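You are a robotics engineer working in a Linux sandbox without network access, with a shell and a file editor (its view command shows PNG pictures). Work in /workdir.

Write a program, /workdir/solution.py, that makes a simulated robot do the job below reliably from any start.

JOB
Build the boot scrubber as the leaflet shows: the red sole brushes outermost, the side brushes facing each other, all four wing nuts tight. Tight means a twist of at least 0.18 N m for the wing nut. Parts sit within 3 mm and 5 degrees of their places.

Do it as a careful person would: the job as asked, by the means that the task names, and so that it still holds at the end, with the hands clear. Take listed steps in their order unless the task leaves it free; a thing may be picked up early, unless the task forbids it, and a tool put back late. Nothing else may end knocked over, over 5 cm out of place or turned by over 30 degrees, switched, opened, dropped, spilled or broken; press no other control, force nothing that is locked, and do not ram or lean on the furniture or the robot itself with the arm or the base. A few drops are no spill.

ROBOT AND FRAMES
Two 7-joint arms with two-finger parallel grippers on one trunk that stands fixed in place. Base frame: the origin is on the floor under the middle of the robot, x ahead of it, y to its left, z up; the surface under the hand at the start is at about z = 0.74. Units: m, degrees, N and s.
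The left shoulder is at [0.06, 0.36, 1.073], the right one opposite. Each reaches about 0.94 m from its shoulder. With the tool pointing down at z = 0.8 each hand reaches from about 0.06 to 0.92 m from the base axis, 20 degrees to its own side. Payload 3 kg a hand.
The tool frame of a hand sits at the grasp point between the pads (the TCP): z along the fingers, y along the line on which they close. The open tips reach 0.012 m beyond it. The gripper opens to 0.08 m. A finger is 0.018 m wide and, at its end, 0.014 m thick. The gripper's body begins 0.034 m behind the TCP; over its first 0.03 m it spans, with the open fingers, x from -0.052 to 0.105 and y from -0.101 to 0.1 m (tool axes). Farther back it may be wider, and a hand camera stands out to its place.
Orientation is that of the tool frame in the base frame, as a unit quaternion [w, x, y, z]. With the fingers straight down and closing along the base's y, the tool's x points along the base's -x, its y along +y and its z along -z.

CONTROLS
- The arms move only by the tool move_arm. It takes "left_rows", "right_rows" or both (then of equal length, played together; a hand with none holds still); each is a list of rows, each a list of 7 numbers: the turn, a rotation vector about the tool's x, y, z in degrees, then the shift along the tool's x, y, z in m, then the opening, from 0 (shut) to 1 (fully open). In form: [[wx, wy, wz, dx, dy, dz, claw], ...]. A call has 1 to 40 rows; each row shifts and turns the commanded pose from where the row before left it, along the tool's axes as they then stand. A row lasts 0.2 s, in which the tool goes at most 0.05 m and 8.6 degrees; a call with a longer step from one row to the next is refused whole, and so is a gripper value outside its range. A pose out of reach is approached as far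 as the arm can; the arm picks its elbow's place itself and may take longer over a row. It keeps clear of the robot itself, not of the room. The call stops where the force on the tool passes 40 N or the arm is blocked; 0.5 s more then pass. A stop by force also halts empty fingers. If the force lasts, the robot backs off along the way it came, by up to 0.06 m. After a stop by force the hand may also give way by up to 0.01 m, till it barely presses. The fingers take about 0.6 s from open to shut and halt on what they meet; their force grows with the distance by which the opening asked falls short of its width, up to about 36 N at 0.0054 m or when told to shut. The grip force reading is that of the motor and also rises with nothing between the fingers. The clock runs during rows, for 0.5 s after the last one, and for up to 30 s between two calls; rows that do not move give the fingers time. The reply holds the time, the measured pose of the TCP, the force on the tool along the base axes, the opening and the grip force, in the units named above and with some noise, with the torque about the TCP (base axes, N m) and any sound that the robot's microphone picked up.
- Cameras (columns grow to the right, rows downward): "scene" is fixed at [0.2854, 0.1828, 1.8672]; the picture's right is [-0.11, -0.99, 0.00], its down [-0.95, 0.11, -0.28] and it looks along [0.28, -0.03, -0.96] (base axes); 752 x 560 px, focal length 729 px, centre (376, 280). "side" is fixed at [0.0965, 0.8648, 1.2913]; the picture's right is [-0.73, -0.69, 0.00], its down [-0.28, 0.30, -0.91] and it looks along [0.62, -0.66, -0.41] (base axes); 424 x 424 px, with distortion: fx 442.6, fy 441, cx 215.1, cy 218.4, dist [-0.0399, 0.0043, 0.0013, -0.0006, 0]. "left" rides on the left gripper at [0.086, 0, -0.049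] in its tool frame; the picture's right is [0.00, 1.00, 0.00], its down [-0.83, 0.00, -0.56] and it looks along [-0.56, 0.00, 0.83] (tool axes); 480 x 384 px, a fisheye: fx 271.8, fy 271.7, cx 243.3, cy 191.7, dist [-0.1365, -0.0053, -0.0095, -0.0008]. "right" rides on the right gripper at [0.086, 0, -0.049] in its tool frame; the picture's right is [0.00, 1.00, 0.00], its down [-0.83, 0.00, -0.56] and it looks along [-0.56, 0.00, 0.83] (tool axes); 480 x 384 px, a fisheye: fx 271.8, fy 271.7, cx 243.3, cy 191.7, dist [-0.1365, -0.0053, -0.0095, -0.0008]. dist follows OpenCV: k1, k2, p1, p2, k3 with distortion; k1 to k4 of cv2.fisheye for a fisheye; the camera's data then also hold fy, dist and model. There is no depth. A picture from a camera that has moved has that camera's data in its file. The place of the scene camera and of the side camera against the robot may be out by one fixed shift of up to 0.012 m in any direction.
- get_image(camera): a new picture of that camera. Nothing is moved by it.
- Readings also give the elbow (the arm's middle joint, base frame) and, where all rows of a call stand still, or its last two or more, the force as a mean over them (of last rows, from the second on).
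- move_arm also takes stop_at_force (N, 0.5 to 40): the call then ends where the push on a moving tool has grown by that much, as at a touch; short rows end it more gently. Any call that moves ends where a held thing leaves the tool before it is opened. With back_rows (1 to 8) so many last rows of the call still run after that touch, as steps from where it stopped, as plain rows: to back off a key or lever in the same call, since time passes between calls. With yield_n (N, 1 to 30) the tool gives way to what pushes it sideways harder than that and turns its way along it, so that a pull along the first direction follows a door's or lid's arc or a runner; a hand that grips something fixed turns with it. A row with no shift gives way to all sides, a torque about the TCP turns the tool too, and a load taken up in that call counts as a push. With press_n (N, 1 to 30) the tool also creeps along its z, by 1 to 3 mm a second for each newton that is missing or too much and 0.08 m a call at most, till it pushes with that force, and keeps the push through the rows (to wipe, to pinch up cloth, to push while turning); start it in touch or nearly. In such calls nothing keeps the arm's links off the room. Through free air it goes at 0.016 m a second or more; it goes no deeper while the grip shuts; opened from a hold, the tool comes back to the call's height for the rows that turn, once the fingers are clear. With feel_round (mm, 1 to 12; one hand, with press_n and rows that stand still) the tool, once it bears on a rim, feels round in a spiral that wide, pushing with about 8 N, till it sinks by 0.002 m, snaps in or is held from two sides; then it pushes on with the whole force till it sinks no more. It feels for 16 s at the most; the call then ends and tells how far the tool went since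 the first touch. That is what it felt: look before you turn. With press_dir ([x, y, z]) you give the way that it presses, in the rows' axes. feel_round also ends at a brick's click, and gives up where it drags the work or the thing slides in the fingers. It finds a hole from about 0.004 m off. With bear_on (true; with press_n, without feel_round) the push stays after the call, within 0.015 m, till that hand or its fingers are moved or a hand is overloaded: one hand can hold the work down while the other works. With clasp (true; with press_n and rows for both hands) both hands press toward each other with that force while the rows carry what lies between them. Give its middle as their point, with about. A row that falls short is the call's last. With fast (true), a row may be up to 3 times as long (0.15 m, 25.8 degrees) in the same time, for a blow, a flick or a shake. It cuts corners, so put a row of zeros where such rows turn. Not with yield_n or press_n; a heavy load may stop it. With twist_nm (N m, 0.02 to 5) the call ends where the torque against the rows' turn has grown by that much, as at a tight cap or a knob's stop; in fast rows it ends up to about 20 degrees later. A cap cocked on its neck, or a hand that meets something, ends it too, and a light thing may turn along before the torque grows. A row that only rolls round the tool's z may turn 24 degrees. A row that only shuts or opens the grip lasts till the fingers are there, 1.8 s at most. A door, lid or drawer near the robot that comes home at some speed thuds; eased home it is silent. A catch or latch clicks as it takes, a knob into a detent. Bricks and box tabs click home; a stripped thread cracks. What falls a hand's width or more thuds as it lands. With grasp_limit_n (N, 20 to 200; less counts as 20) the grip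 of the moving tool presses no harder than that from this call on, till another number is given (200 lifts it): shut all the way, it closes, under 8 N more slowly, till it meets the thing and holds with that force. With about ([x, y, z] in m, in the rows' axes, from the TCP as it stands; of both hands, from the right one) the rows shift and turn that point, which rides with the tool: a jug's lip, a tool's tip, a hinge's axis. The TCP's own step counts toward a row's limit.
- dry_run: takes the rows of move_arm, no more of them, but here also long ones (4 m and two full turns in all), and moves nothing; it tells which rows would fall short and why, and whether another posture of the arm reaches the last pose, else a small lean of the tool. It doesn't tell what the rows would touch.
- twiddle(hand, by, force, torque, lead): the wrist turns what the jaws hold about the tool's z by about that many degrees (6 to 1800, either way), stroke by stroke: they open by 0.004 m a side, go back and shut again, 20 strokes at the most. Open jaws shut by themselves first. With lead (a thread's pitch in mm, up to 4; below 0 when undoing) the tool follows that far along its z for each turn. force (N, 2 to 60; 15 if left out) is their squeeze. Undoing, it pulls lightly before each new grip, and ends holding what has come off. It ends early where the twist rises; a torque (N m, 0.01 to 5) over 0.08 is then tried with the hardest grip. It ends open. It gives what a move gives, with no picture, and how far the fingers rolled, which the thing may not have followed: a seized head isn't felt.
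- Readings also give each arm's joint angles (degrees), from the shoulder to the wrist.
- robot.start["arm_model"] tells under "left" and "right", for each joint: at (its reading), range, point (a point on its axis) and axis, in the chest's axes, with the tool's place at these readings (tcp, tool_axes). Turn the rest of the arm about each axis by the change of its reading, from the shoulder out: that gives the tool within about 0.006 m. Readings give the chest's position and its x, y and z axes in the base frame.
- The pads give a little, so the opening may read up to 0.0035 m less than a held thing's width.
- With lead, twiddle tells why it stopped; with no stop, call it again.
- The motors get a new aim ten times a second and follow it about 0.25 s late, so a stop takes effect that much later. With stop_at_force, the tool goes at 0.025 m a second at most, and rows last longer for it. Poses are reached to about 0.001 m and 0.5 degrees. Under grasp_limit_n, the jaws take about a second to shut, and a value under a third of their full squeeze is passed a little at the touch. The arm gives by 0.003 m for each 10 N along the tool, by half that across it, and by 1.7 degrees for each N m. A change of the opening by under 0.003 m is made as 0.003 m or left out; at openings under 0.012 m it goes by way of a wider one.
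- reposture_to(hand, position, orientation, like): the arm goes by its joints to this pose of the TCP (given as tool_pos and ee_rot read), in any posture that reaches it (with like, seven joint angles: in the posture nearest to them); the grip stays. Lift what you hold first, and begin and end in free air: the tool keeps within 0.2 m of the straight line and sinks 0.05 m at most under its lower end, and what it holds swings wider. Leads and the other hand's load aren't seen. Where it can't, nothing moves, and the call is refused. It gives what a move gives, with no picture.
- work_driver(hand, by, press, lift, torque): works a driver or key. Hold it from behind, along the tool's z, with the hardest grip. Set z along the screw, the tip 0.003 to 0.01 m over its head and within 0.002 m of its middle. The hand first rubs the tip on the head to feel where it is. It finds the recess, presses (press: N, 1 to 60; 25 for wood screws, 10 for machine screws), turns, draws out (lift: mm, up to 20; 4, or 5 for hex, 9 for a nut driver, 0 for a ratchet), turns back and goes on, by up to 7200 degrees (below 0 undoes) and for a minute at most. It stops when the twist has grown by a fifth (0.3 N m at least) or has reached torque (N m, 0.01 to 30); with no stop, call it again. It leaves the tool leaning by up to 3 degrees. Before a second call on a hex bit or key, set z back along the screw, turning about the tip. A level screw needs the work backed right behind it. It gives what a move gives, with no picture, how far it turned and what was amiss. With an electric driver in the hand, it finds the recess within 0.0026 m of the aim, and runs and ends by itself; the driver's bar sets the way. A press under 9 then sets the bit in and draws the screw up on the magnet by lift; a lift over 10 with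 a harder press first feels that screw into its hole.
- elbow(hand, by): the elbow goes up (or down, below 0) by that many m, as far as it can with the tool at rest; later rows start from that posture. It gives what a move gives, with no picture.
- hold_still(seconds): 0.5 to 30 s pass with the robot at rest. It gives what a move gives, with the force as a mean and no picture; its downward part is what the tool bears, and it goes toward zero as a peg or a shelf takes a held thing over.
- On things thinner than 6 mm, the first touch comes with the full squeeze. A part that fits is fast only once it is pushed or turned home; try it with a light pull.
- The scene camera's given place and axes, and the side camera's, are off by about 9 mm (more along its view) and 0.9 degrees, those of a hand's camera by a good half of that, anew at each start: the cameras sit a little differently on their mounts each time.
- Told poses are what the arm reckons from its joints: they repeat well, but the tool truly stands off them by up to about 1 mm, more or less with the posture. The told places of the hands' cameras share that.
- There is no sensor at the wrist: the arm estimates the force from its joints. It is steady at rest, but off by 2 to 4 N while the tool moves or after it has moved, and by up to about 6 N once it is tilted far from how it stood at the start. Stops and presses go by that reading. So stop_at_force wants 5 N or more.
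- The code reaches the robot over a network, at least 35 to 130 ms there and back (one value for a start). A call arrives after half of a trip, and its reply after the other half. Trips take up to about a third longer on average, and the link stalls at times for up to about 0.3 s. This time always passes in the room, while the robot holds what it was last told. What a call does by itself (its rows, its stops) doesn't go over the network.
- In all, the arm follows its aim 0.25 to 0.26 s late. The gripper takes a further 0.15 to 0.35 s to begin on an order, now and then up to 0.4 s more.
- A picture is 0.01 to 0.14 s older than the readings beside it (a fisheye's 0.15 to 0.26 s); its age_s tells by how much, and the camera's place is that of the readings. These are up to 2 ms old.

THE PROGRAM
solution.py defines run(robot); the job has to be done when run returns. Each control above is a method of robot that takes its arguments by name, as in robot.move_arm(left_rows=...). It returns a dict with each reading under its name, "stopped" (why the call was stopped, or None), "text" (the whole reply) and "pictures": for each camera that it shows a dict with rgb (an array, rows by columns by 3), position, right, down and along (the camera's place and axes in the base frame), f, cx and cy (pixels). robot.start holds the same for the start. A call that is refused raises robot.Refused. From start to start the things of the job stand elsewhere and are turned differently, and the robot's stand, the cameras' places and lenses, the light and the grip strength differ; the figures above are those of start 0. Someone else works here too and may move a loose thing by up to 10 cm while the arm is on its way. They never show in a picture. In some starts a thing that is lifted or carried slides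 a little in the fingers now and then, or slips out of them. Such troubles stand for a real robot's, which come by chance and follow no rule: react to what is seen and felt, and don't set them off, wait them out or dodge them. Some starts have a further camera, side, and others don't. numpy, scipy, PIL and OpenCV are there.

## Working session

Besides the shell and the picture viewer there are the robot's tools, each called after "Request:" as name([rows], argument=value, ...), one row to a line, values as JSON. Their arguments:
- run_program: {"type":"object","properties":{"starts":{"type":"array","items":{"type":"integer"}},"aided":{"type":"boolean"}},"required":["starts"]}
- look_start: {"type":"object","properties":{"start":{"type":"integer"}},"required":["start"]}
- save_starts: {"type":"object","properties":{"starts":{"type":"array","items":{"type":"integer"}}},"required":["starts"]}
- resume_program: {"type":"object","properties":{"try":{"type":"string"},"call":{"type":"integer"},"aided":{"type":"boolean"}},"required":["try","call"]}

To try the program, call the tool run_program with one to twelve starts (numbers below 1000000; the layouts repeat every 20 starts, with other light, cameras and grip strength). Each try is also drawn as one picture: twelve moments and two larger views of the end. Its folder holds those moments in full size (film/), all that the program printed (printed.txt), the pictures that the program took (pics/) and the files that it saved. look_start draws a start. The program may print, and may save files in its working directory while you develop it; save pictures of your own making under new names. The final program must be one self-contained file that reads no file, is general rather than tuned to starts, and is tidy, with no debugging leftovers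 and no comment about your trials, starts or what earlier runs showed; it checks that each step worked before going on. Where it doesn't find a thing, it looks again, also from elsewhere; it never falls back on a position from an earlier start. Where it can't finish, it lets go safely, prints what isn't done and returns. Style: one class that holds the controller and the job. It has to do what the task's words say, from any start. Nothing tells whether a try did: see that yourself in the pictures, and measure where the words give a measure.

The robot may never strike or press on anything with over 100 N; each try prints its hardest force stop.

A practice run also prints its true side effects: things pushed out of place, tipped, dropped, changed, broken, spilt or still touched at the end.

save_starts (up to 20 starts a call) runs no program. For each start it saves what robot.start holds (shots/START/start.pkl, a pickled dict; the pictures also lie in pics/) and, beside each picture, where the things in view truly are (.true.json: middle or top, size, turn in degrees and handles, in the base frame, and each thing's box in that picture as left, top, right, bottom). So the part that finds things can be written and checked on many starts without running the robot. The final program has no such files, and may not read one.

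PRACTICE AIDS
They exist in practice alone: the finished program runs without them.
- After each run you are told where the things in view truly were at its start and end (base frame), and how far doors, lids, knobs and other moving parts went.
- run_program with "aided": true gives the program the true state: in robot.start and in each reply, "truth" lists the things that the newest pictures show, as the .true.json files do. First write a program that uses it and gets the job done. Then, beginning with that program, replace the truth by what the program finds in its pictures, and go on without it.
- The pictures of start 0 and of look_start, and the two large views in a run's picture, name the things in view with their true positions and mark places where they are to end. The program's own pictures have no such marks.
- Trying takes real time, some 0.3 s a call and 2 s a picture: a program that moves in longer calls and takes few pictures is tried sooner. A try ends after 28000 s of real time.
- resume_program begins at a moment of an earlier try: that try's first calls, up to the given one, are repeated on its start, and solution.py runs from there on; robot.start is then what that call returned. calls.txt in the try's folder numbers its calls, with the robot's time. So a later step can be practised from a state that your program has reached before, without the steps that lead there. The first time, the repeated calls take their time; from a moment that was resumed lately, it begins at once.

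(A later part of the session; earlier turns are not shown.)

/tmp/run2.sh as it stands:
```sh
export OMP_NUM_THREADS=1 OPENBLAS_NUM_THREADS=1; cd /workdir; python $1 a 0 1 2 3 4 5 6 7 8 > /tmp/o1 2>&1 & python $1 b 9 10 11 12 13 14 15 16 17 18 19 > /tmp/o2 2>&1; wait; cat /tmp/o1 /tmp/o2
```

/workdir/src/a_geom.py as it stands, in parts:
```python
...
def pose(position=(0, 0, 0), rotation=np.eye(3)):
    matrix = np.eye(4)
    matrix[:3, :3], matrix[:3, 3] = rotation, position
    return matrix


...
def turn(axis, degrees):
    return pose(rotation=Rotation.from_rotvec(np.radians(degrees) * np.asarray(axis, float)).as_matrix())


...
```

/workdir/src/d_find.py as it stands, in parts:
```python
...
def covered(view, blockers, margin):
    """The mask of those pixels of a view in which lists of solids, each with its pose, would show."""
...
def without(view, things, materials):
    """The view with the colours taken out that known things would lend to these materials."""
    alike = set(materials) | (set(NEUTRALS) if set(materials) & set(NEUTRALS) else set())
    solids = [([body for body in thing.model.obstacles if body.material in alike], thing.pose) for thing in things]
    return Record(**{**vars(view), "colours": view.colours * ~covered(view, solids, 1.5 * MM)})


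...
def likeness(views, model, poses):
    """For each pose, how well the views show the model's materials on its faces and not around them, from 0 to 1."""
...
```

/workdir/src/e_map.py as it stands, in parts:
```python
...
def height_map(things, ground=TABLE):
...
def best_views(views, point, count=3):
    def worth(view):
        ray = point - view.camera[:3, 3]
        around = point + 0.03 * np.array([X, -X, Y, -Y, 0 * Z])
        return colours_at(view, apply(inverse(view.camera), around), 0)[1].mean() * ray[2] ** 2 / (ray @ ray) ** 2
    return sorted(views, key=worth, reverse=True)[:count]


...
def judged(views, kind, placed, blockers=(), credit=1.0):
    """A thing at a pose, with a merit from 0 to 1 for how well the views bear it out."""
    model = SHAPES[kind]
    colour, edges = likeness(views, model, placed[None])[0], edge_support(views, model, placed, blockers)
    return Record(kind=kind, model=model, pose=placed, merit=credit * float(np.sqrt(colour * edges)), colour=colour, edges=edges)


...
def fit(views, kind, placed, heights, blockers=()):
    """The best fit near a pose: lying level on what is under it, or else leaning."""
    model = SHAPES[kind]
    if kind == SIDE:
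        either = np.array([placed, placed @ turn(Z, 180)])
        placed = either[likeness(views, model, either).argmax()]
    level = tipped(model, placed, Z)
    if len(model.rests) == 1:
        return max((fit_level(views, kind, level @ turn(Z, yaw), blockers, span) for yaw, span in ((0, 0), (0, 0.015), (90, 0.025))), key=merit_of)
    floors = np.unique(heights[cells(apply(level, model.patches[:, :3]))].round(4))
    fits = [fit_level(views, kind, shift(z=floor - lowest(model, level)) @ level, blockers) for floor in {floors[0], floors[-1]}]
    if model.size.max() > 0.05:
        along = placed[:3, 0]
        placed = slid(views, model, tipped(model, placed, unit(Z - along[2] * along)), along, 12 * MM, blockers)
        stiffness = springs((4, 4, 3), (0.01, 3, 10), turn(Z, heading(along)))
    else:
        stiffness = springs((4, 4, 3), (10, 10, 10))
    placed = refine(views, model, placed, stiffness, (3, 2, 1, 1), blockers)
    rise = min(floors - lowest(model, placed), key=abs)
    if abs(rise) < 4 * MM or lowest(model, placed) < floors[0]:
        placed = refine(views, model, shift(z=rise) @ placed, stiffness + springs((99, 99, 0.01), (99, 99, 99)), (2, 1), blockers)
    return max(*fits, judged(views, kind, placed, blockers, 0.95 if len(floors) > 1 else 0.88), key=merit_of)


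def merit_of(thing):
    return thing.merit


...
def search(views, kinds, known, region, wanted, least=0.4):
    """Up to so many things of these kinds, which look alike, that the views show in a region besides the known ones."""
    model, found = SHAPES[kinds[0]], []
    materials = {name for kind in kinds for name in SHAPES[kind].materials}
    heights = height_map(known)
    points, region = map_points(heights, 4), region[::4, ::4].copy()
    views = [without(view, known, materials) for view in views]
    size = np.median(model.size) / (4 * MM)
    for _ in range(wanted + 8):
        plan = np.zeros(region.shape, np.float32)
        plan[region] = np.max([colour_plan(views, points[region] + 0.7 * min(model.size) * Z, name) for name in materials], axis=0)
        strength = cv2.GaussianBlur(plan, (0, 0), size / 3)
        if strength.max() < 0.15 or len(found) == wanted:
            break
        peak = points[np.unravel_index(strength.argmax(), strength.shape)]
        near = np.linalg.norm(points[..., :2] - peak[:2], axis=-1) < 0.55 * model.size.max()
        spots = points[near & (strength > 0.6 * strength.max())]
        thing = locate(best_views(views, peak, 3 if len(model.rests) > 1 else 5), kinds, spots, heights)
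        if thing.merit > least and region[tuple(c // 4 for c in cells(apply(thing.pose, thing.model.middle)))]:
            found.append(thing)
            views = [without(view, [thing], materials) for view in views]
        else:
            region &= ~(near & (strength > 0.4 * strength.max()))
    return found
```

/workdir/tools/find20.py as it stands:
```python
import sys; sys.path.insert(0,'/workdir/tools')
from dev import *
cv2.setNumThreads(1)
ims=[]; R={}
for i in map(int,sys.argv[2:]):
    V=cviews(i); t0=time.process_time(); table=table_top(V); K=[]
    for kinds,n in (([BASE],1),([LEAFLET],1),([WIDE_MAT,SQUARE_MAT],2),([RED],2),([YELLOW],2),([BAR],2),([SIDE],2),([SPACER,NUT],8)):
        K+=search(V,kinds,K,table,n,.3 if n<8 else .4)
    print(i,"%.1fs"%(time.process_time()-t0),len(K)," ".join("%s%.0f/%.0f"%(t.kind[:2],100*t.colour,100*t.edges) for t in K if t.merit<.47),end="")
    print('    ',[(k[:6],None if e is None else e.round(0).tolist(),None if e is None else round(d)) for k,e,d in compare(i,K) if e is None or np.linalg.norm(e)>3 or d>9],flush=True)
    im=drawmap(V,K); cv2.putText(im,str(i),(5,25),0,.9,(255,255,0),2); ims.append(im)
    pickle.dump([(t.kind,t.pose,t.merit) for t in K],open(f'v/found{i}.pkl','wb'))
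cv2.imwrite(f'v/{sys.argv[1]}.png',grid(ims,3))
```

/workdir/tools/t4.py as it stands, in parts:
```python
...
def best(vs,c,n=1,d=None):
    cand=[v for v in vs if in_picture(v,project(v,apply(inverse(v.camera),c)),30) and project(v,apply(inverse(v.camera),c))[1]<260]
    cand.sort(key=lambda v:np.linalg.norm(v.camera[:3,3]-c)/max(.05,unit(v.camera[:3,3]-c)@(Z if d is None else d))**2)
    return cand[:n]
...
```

View /workdir/v/b.png

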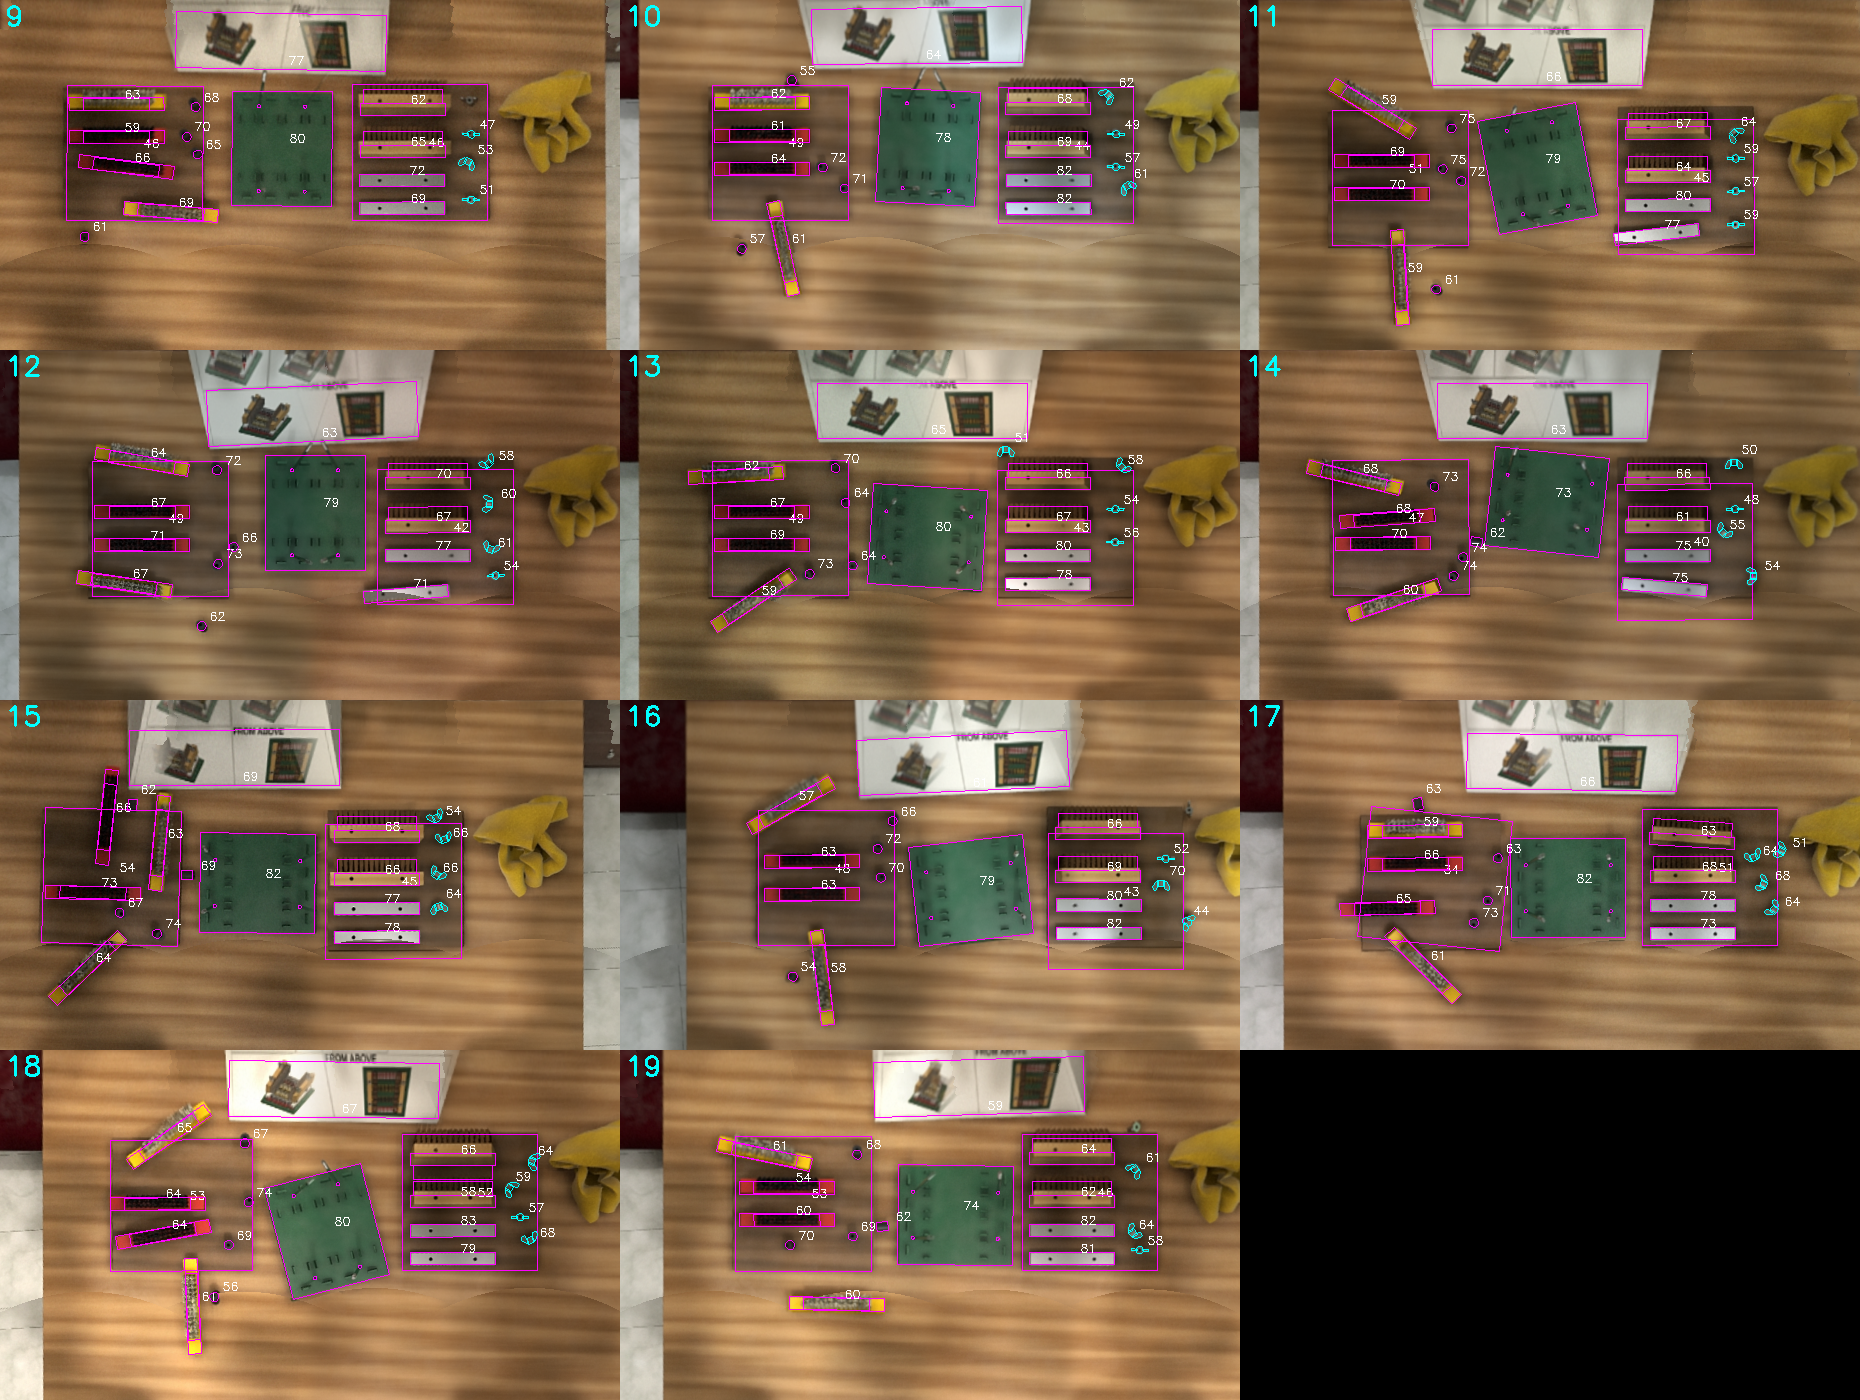

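```bash
cd /workdir; python - <<'E'
e=open('src/e_map.py').read()
e=e.replace('''    if kind == SIDE:
        either = np.array([placed, placed @ turn(Z, 180)])
        placed = either[likeness(views, model, either).argmax()]
''','')
e=e.replace('''    return max(*fits, judged(views, kind, placed, blockers, 0.95 if len(floors) > 1 else 0.88), key=merit_of)
''','''    best = max(*fits, judged(views, kind, placed, blockers, 0.95 if len(floors) > 1 else 0.88), key=merit_of)
    return max(best, judged(views, kind, best.pose @ turn(Z, 180), blockers), key=merit_of) if kind == SIDE else best
''')
e=e.replace('''    views = [without(view, known, materials) for view in views]
''','''    views, blockers = [without(view, known, materials) for view in views], []
    if "mat" in materials:
        blockers = solids_of(known)
        for view in views:
            view.clear = view.clear & ~covered(view, blockers, 3 * MM)
''').replace('kinds, spots, heights)\n        if thing','kinds, spots, heights, blockers)\n        if thing')
e=e.replace('''def merit_of(thing):''','''def solids_of(things):
    return [(thing.model.solids, thing.pose) for thing in things]


def merit_of(thing):''')
open('src/e_map.py','w').write(e)
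f=open('tools/find20.py').read()
f=f.replace('([WIDE_MAT,SQUARE_MAT],2),([RED],2),([YELLOW],2),([BAR],2),([SIDE],2),','([RED],2),([YELLOW],2),([BAR],2),([SIDE],2),([WIDE_MAT,SQUARE_MAT],2),')
f=f.replace(".3 if n<8 else .4)\n",".3 if n<8 else .36)\n        if WIDE_MAT in kinds:\n            H=height_map(K[-2:]); K[2:-2]=[fit(best_views(V,t.pose[:3,3]),t.kind,t.pose,H) for t in K[2:-2]]\n")
open('tools/find20.py','w').write(f)
E
bash /tmp/run2.sh tools/find20.py
```

```text
0 14.1s 20      []
1 15.8s 20      [('yellow', [2.0, -0.0, 4.0], 3), ('side b', [-28.0, -0.0, -0.0], 0)]
2 14.1s 20      []
3 12.8s 20 wi41/32     []
4 12.4s 20      []
5 13.8s 20      [('yellow', [3.0, 2.0, -9.0], 79), ('side b', [-28.0, -1.0, -0.0], 0)]
6 13.9s 20      []
7 13.8s 20      []
8 13.6s 20 wi57/41 sp35/63     []
9 12.9s 20 wi48/46 wi56/43     []
10 14.6s 20      []
11 14.2s 20      []
12 14.4s 20      []
13 13.4s 20      []
14 13.2s 20      [('yellow', [3.0, 1.0, -2.0], 7)]
15 18.1s 19 cl53/36 wi51/39 wi40/44     [('yellow', [0.0, -1.0, 4.0], 4), ('clamp ', [4.0, 5.0, 16.0], 0), ('side b', [0.0, -1.0, 16.0], 0), ('clamp ', [2.0, 4.0, 16.0], 0), ('side b', [3.0, -3.0, -9.0], 0), ('wing n', [-5.0, 6.0, 16.0], 0), ('wing n', [67.0, 6.0, 16.0], 0), ('wing n', [-2.0, 4.0, 16.0], 0)]
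16 13.9s 19 wi49/44     [('yellow', [-3.0, 1.0, 2.0], 7)]
17 11.7s 20      [('side b', [-29.0, 2.0, -0.0], 0)]
18 12.2s 20      [('side b', [-29.0, 0.0, -0.0], 0)]
19 16.9s 19      []
```

View /workdir/v/b.png

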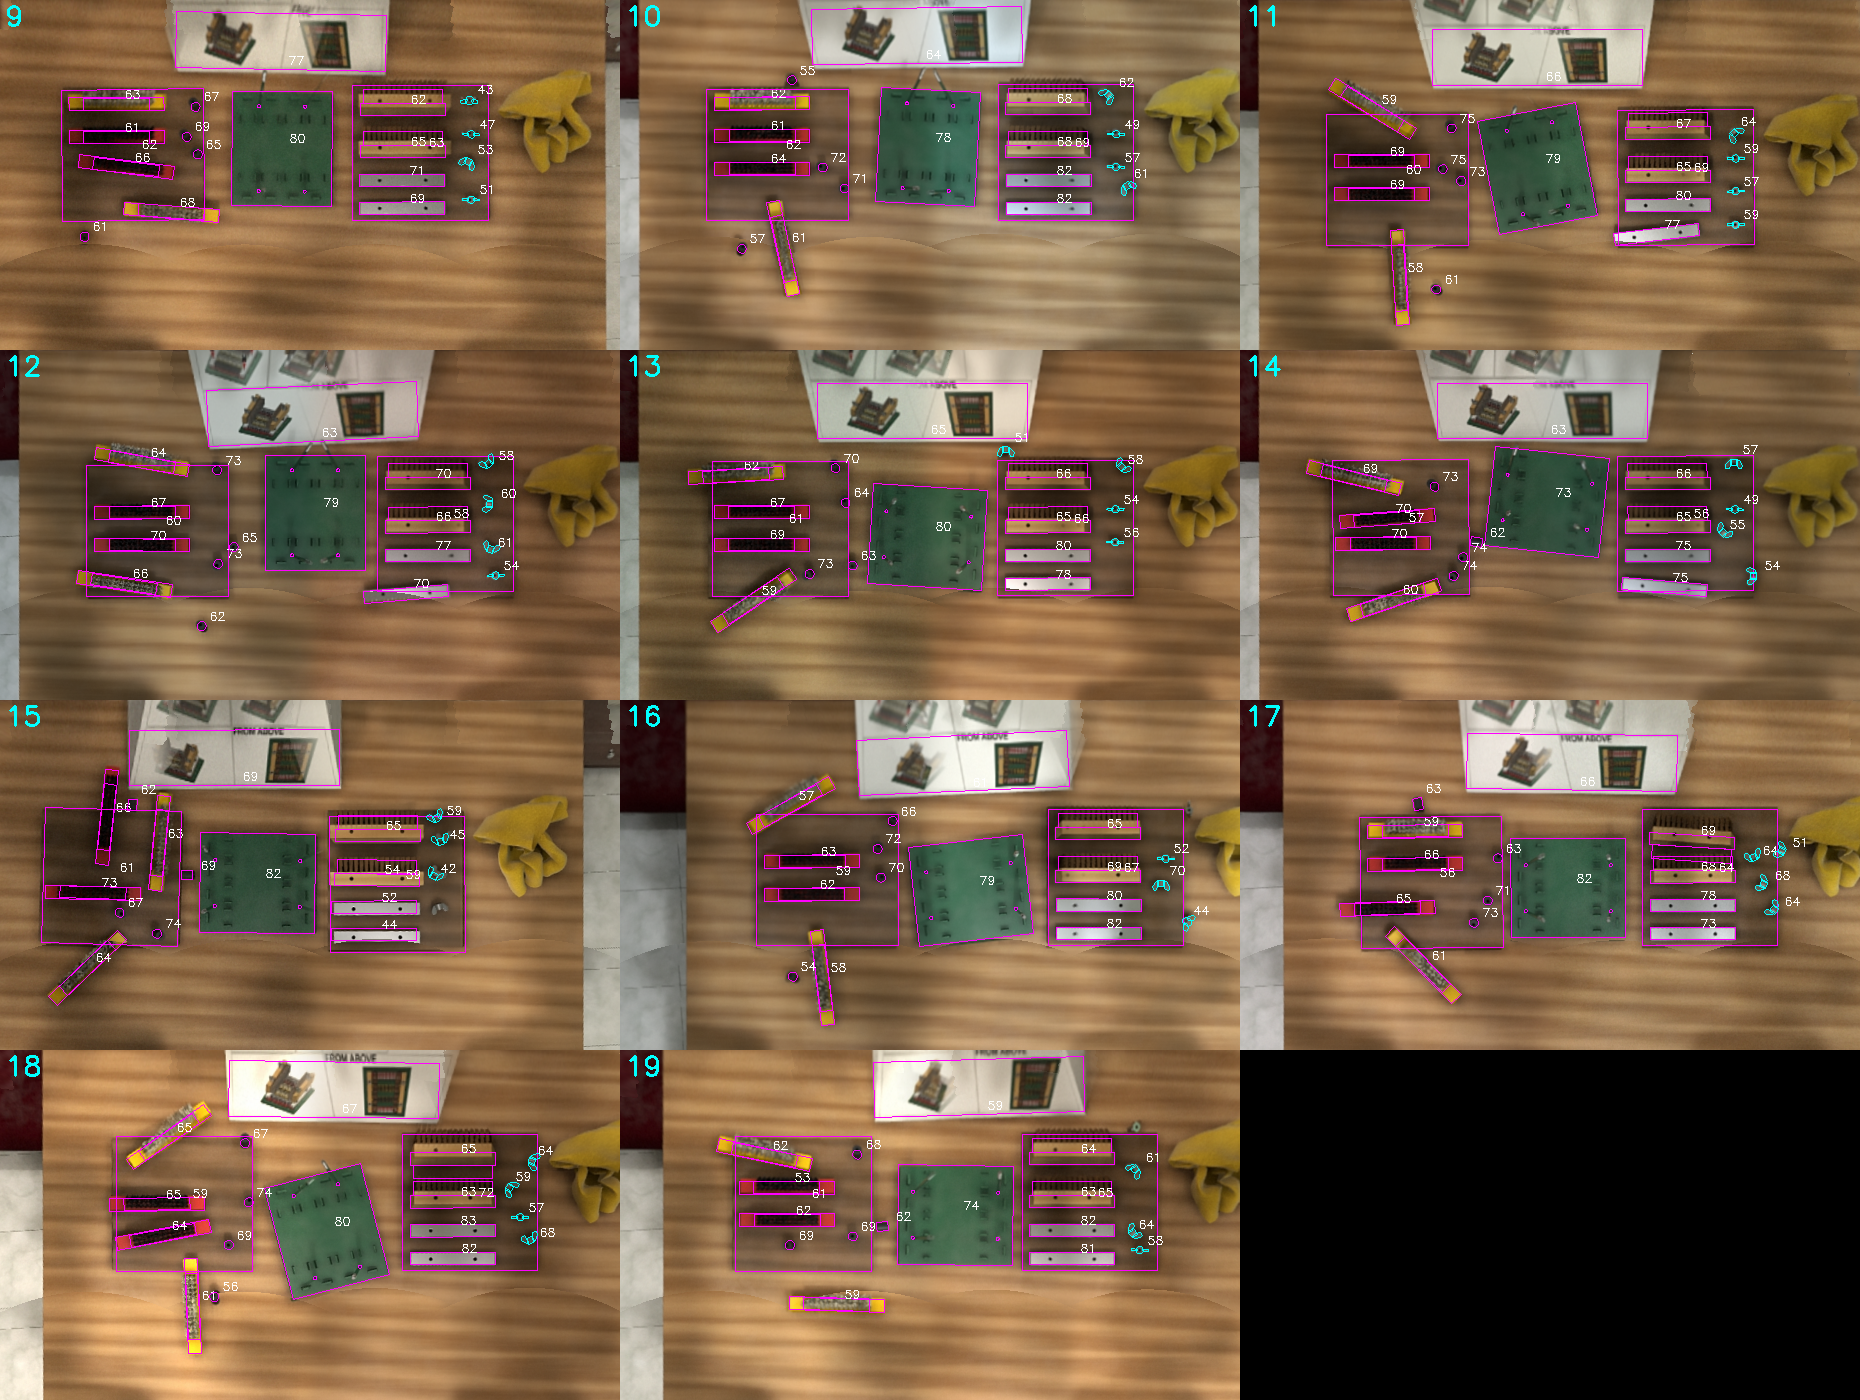

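```bash
cd /workdir; ls; wc -l src/* tools/*; cat src/a_geom.py src/b_models.py
```

```text
pics
runs
shots
solution.py
src
start0
tools
v
    186 src/a_geom.py
     91 src/b_models.py
    169 src/c_vision.py
    116 src/d_find.py
    193 src/e_map.py
    116 src/k_motion.py
      0 tools/__pycache__
     57 tools/ba.py
     45 tools/calfit.py
     52 tools/calfit2.py
     16 tools/cam0.py
     35 tools/ctl0.py
     73 tools/dev.py
     30 tools/dev_old.py
    123 tools/exp10.py
     15 tools/find20.py
     54 tools/partfit.py
     26 tools/rec.py
     48 tools/shapefit.py
      0 tools/src_old
     27 tools/t1.py
     22 tools/t2.py
     15 tools/t3.py
     22 tools/t4.py
      9 tools/t5.py
      7 tools/tr.py
   1547 total
"""Builds the boot scrubber shown on the leaflet with a two-armed robot.

Every part is found with the hand cameras: colours propose it, and the edges of its known shape
fix its pose. Grips are chosen by checking reach and clearance against a model of the table.
"""
from functools import lru_cache
from itertools import product
from types import SimpleNamespace as Record

import cv2
import numpy as np
from scipy.spatial import ConvexHull
from scipy.spatial.transform import Rotation

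MM = 0.001
TABLE = 0.740
X, Y, Z = np.eye(3)
HANDS = ("left", "right")


# ---------------------------------------------------------------- poses (4 x 4 matrices)

def pose(position=(0, 0, 0), rotation=np.eye(3)):
    matrix = np.eye(4)
    matrix[:3, :3], matrix[:3, 3] = rotation, position
    return matrix


def shift(x=0.0, y=0.0, z=0.0):
    return pose((x, y, z))


def turn(axis, degrees):
    return pose(rotation=Rotation.from_rotvec(np.radians(degrees) * np.asarray(axis, float)).as_matrix())


def nudge(step):
    """The pose of a step (a shift, then a rotation vector in radians), or of each of a stack of steps."""
    step = np.array(step, float)
    matrix = np.broadcast_to(np.eye(4), step.shape[:-1] + (4, 4)).copy()
    matrix[..., :3, :3], matrix[..., :3, 3] = Rotation.from_rotvec(step[..., 3:]).as_matrix(), step[..., :3]
    return matrix


def inverse(matrix):
    return pose(-matrix[:3, :3].T @ matrix[:3, 3], matrix[:3, :3].T)


def apply(matrix, points):
    """Points moved by a pose, or by each of a stack of poses."""
    offset = matrix[..., :3, 3]
    return points @ np.swapaxes(matrix[..., :3, :3], -1, -2) + (offset if matrix.ndim == 2 else offset[:, None])


def unit(vector):
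    return vector / (np.linalg.norm(vector, axis=-1, keepdims=True) + 1e-12)


def rotation_vector(a, b):
    """The turn from pose a to pose b about a's axes, in degrees."""
    return Rotation.from_matrix(a[:3, :3].T @ b[:3, :3]).as_rotvec(degrees=True)


def distance(a, b):
    return float(np.linalg.norm(a[:3, 3] - b[:3, 3]))


def angle(a, b):
    return float(np.linalg.norm(rotation_vector(a, b)))


def angle_between(u, v):
    return float(np.degrees(np.arccos(np.clip(unit(u) @ unit(v), -1, 1))))


def heading(vector):
    return float(np.degrees(np.arctan2(vector[1], vector[0])))


DOWN = turn(Y, 180)


# ---------------------------------------------------------------- shapes: unions of convex solids

def solid(corners, material="", edges=True):
    """The convex hull of corners given in mm."""
    corners = np.asarray(corners, float) * MM
    hull = ConvexHull(corners)
    planes = np.unique(hull.equations.round(7), axis=0)
    return Record(corners=corners, hull=hull, normals=planes[:, :3], offsets=planes[:, 3],
                  material=material, edges=edges, middle=corners.mean(0),
                  radius=np.linalg.norm(corners - corners.mean(0), axis=1).max())


def box(xs, ys, zs, material="", edges=True):
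    return solid(list(product(xs, ys, zs)), material, edges)


def circle(x, y, z, radius, count=24):
    a = np.arange(count) * 2 * np.pi / count
    return np.column_stack([x + radius * np.cos(a), y + radius * np.sin(a), np.full(count, z)])


def lathe(x, y, profile, material="", edges=True):
    """A round solid about an upright axis; the profile lists (z, radius)."""
    return solid(np.vstack([circle(x, y, z, radius) for z, radius in profile]), material, edges)


def depth_in(body, points):
    """How far points lie outside a solid (negative inside); too small only near its corners."""
    return (points @ body.normals.T + body.offsets).max(-1)


def edge_rows(solids, spacing):
    """Rows of point, tangent, the normals of both faces, whether the edge is a rounded one, and its solid."""
    rows = []
    for index, body in enumerate(solids):
        hull = body.hull
        for face, (corners, neighbours) in enumerate(zip(hull.simplices, hull.neighbors)):
            for k, other in enumerate(neighbours):
                n1, n2 = hull.equations[face, :3], hull.equations[other, :3]
                if other < face or n1 @ n2 > 0.9999 or not body.edges:
                    continue
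                a, b = body.corners[np.delete(corners, k)]
                count = max(1, round(np.linalg.norm(b - a) / (spacing * MM)))
                rows += [[*(a + t * (b - a)), *unit(b - a), *n1, *n2, n1 @ n2 > 0.9, index] for t in (np.arange(count) + 0.5) / count]
    return exposed(solids, np.array(rows))


def face_rows(solids, count):
    """Rows like those of edges, for about that many points spread evenly over the faces."""
    triangles = np.vstack([body.corners[body.hull.simplices] for body in solids])
    normals = np.vstack([body.hull.equations[:, :3] for body in solids])
    owners = np.concatenate([[index] * len(body.hull.simplices) for index, body in enumerate(solids)])
    areas = np.cumsum(np.linalg.norm(np.cross(triangles[:, 1] - triangles[:, 0], triangles[:, 2] - triangles[:, 0]), axis=1))
    which = np.searchsorted(areas, (np.arange(count) + 0.5) / count * areas[-1])
    u, v = (np.arange(count) * [[0.7548777], [0.5698403]] + 0.5) % 1
    points = (np.column_stack([1 - u ** 0.5, u ** 0.5 * v, u ** 0.5 * (1 - v)])[..., None] * triangles[which]).sum(1)
    return exposed(solids, np.column_stack([points, normals[which], normals[which], normals[which], np.zeros(count), owners[which]]))


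def exposed(solids, rows):
    lifted = rows[:, :3] + 0.1 * MM * (rows[:, 6:9] + rows[:, 9:12])
    return rows[np.all([depth_in(body, lifted) > 0 for body in solids], axis=0)]


def shape(solids, holes=(), spacing=3.0, rests=(), symmetries=(), fittings=()):
    """A thing's solids with points on their edges and faces.

    Holes are (x, y, z, radius, +1 on top or -1 below), rests are the attitudes in which it can lie, symmetries are
    the turns about its middle that leave it the same, and fittings are solids that count only as obstacles.
    """
    edges, faces = edge_rows(solids, spacing), face_rows(solids, 160)
    rim = edges[np.random.default_rng(0).permutation(len(edges))[:120]]
    rim[:, :3] += unit(rim[:, 6:9] + rim[:, 9:12]) * (spacing + 1) * MM
    patches = np.vstack([faces, rim])
    patches = patches[[bool(solids[int(index)].material) for index in patches[:, 13]]]
    for x, y, z, radius, side in holes:
        edges = np.vstack([edges] + [[*((np.array([x, y, z]) + radius * point) * MM), *np.cross(Z, point), *(side * Z), *(side * Z), 0, -1]
                                     for point in circle(0, 0, 0, 1, 16)])
    corners = np.vstack([body.corners for body in solids])
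    middle = (corners.min(0) + corners.max(0)) / 2
    return Record(solids=solids, obstacles=[*solids, *fittings], corners=corners, middle=middle, size=np.ptp(corners, axis=0),
                  points=edges[:, :3], tangents=edges[:, 3:6], faces=(edges[:, 6:9], edges[:, 9:12]), rounded=edges[:, 12] > 0,
                  patches=patches.astype(np.float32), materials=[solids[int(index)].material for index in patches[:, 13]],
                  rests=[np.eye(4), *rests], symmetries=[pose(middle) @ s @ pose(-middle) for s in (np.eye(4), *symmetries)])


def hidden_by(solids, eye, points, margin=0.0):
    """Which points cannot be seen from the eye; all in the frame of the solids."""
    hidden = np.zeros(len(points), bool)
    rays = points - eye
    lengths = np.linalg.norm(rays, axis=1)
    rays = rays / lengths[:, None]
    for body in solids:
        to_body = body.middle - eye
        near = np.flatnonzero(to_body @ to_body - (rays @ to_body) ** 2 < (body.radius + 2 * abs(margin)) ** 2)
        if len(near) == 0:
            continue
        slope = rays[near] @ body.normals.T
        slope[np.abs(slope) < 1e-9] = 1e-9
        crossing = (margin - body.offsets - body.normals @ eye) / slope
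        enter = np.where(slope < 0, crossing, 0).max(1)
        leave = np.where(slope > 0, crossing, np.inf).min(1)
        hidden[near] |= (enter < leave) & (enter < lengths[near] - 0.5 * MM)
    return hidden


# ---------------------------------------------------------------- the robot's hand

NOMINAL_MOUNT = pose((0.086, 0, -0.049)) @ turn(Y, -34.2) @ turn(Z, 90)
LENS_RADIUS = 238
OPENING = 0.08
FINGER_TIP = 12 * MM
ARM_LENGTH, WRIST_BACK, WRIST_ASIDE = 0.7194, 0.207, 0.088
WRIST_MIDDLE = {"left": -45, "right": 45}
WRIST_RANGE = 164

HAND_SOLIDS = [
    solid([(x, y, z) for z, half in ((-34, 20), (-45, 22), (-105, 24)) for x in (-half, half) for y in (-103, 103)]),
    box((-52, -20), (-16, 16), (-86, -44)),
    solid([(x, y, z) for x, z in ((68, -60), (89, -46), (112, -70), (90, -86)) for y in (-13, 13)]),
    solid([(x, y, z) for x, z in ((20, -92), (20, -105), (80, -68), (85, -81)) for y in (-7, 7)]),
    lathe(0, 0, [(-85, 33), (-105, 47), (-260, 55)]),
    solid(np.vstack([circle(x, y, z, 25, 8) for x, y in ((0, 0), (-48, -48), (-48, 48), (48, 48), (48, -48)) for z in (-105, -155)])),
]


def finger_solids(width, tip=FINGER_TIP / MM, pad=7.0):
    gap = width / MM / 2
    knuckle = ((9.5, 7.5, -pad), (9.5, 15, -pad), (10.5, 17.5, -23), (10.5, 26, -23))
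    return [body for s in (1, -1) for body in (
        box((-9, 9), (s * gap, s * (gap + 14)), (-pad, tip)),
        solid([(a * x, s * (gap + y), z) for x, y, z in knuckle for a in (1, -1)]),
        box((-10.5, 10.5), (s * (gap + 11.5), s * (gap + 26)), (-36, -23)))]


@lru_cache(maxsize=None)
def gripper_solids(width):
    """What a hand hides from its own camera."""
    return finger_solids(width, tip=9) + HAND_SOLIDS[:1]


def finger_lines(count=10):
    """Points and tangents along the clear edges of both open fingers."""
    ends = np.array([(8.7, 49.1, 6.7, 8.8, 49.2, -4.8), (9.7, 40.2, 9.0, 9.7, 48.1, 9.2), (8.8, 54.2, 5.4, 8.8, 54.3, -4.6),
                     (9.7, 56.9, -8.8, 10.1, 65.1, -21.8), (7.0, 47.6, -5.8, -7.0, 48.2, -5.1),
                     (-8.2, 42.1, -5.2, -8.1, 47.7, -5.4), (-9.3, 50.2, -9.8, -9.5, 55.4, -19.2)]).reshape(-1, 2, 3) * MM
    rows = [(*(a + t * (b - a)), *unit(b - a)) for a, b in np.vstack([ends, ends * [1, -1, 1]])
            for t in (np.arange(count) + 0.5) / count]
    return np.hsplit(np.array(rows), 2)


# ---------------------------------------------------------------- the parts, each as it stands in the scrubber

BASE, YELLOW, RED, BAR, SPACER, SIDE, NUT = (
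    "base", "yellow sole brush", "red sole brush", "clamp bar", "spacer", "side brush", "wing nut")
LEAFLET, WIDE_MAT, SQUARE_MAT = "leaflet", "wide mat", "square mat"
MAT_TOP = TABLE + 8.7 * MM
STUDS = [(x, y) for x in (85, -85) for y in (46, -46)]
SLOTS = (23, -23, 69, -69)
STUD_TOP = 110 * MM
WING = ((5, 2), (10, 2), (17, 11.5), (16, 17.7), (13, 19), (9, 18), (6.5, 11.3), (5, 9))
HALF_TURNS = [turn(axis, 180) for axis in (X, Y, Z)]
ON_SIDE = turn(X, 90)


def bores(xs, radius, height):
    return [(x, 0, z, radius, side) for x in xs for z, side in ((0, -1), (height, 1))]


def sole_brush(block, bristles):
    return shape([box((-95, 95), (-13, 13), (0, 14), block), box((-66, 66), (-12, 12), (14, 32), bristles, False)],
                 rests=[ON_SIDE, turn(X, 180)], symmetries=HALF_TURNS[2:])


SHAPES = {
    BASE: shape([box((-114.6, 114.6), (-99.6, 99.6), (1, 11.7), "green")]
                + [lathe(x, y, [(91.7, 2.9), (109, 2.9)]) for x, y in STUDS]
                + [lathe(x, y, [(11.7, 3), (91.7, 3)], edges=False) for x, y in STUDS], symmetries=HALF_TURNS[2:],
                fittings=[box((-115, 115), (-100, 100), (0, 14))] + [lathe(x, y, [(14, 3), (110, 3)], "shade") for x, y in STUDS]
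                + [box((s * 50, s * 65), (y + t * 14, y + t * 17), (14, 22)) for y in SLOTS for s in (1, -1) for t in (1, -1)]
                + [box((s * 96, s * 100), (y - 9, y + 9), (14, 22)) for y in SLOTS for s in (1, -1)]),
    YELLOW: sole_brush("yellow", "pale"),
    RED: sole_brush("red", "black"),
    BAR: shape([box((-85, 85), (-12.2, 12.2), (0, 10), "grey")], bores((46, -46), 3.3, 10), rests=[ON_SIDE], symmetries=HALF_TURNS),
    SPACER: shape([lathe(0, 0, [(0, 8.8), (22, 8.8)], "dark")], bores((0,), 3.2, 22), 2, [ON_SIDE], HALF_TURNS[:1]),
    SIDE: shape([box((-85, 85), (-12.2, 12.2), (0, 36), "tan"), box((-79, 79), (12.2, 40), (3, 33), "brown", False)],
                bores((46, -46), 3.4, 36), rests=[ON_SIDE, turn(X, -90)], symmetries=HALF_TURNS[1:2]),
    NUT: shape([lathe(0, 0, [(0, 7.1), (11.5, 7.1)], "steel")]
               + [solid([(s * x, y, z) for x, z in WING for y in (1.5, -1.5)], "steel") for s in (1, -1)],
               bores((0,), 2.9, 11.5), 2, [ON_SIDE, turn(X, 135), turn(X, 180), turn(Y, 45)], HALF_TURNS[2:]),
    LEAFLET: shape([solid([(x + back, y, z) for x, z in ((2, 3), (112, 194)) for y in (-210, 210) for back in (0, 1)], "paper")], spacing=8,
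                   fittings=[solid([(x, y, z) for x, z in ((-2, 0), (-2, 5), (157, 280), (300, 0)) for y in (-214, 214)], "shade")]),
    WIDE_MAT: shape([box((-131, 131), (-142, 142), (0, 8.7), "mat")], spacing=8, symmetries=HALF_TURNS[2:]),
    SQUARE_MAT: shape([box((-136, 136), (-135, 135), (0, 8.7), "mat")], spacing=8, symmetries=HALF_TURNS[2:]),
}wc: tools/__pycache__: Is a directory
wc: tools/src_old: Is a directory
```

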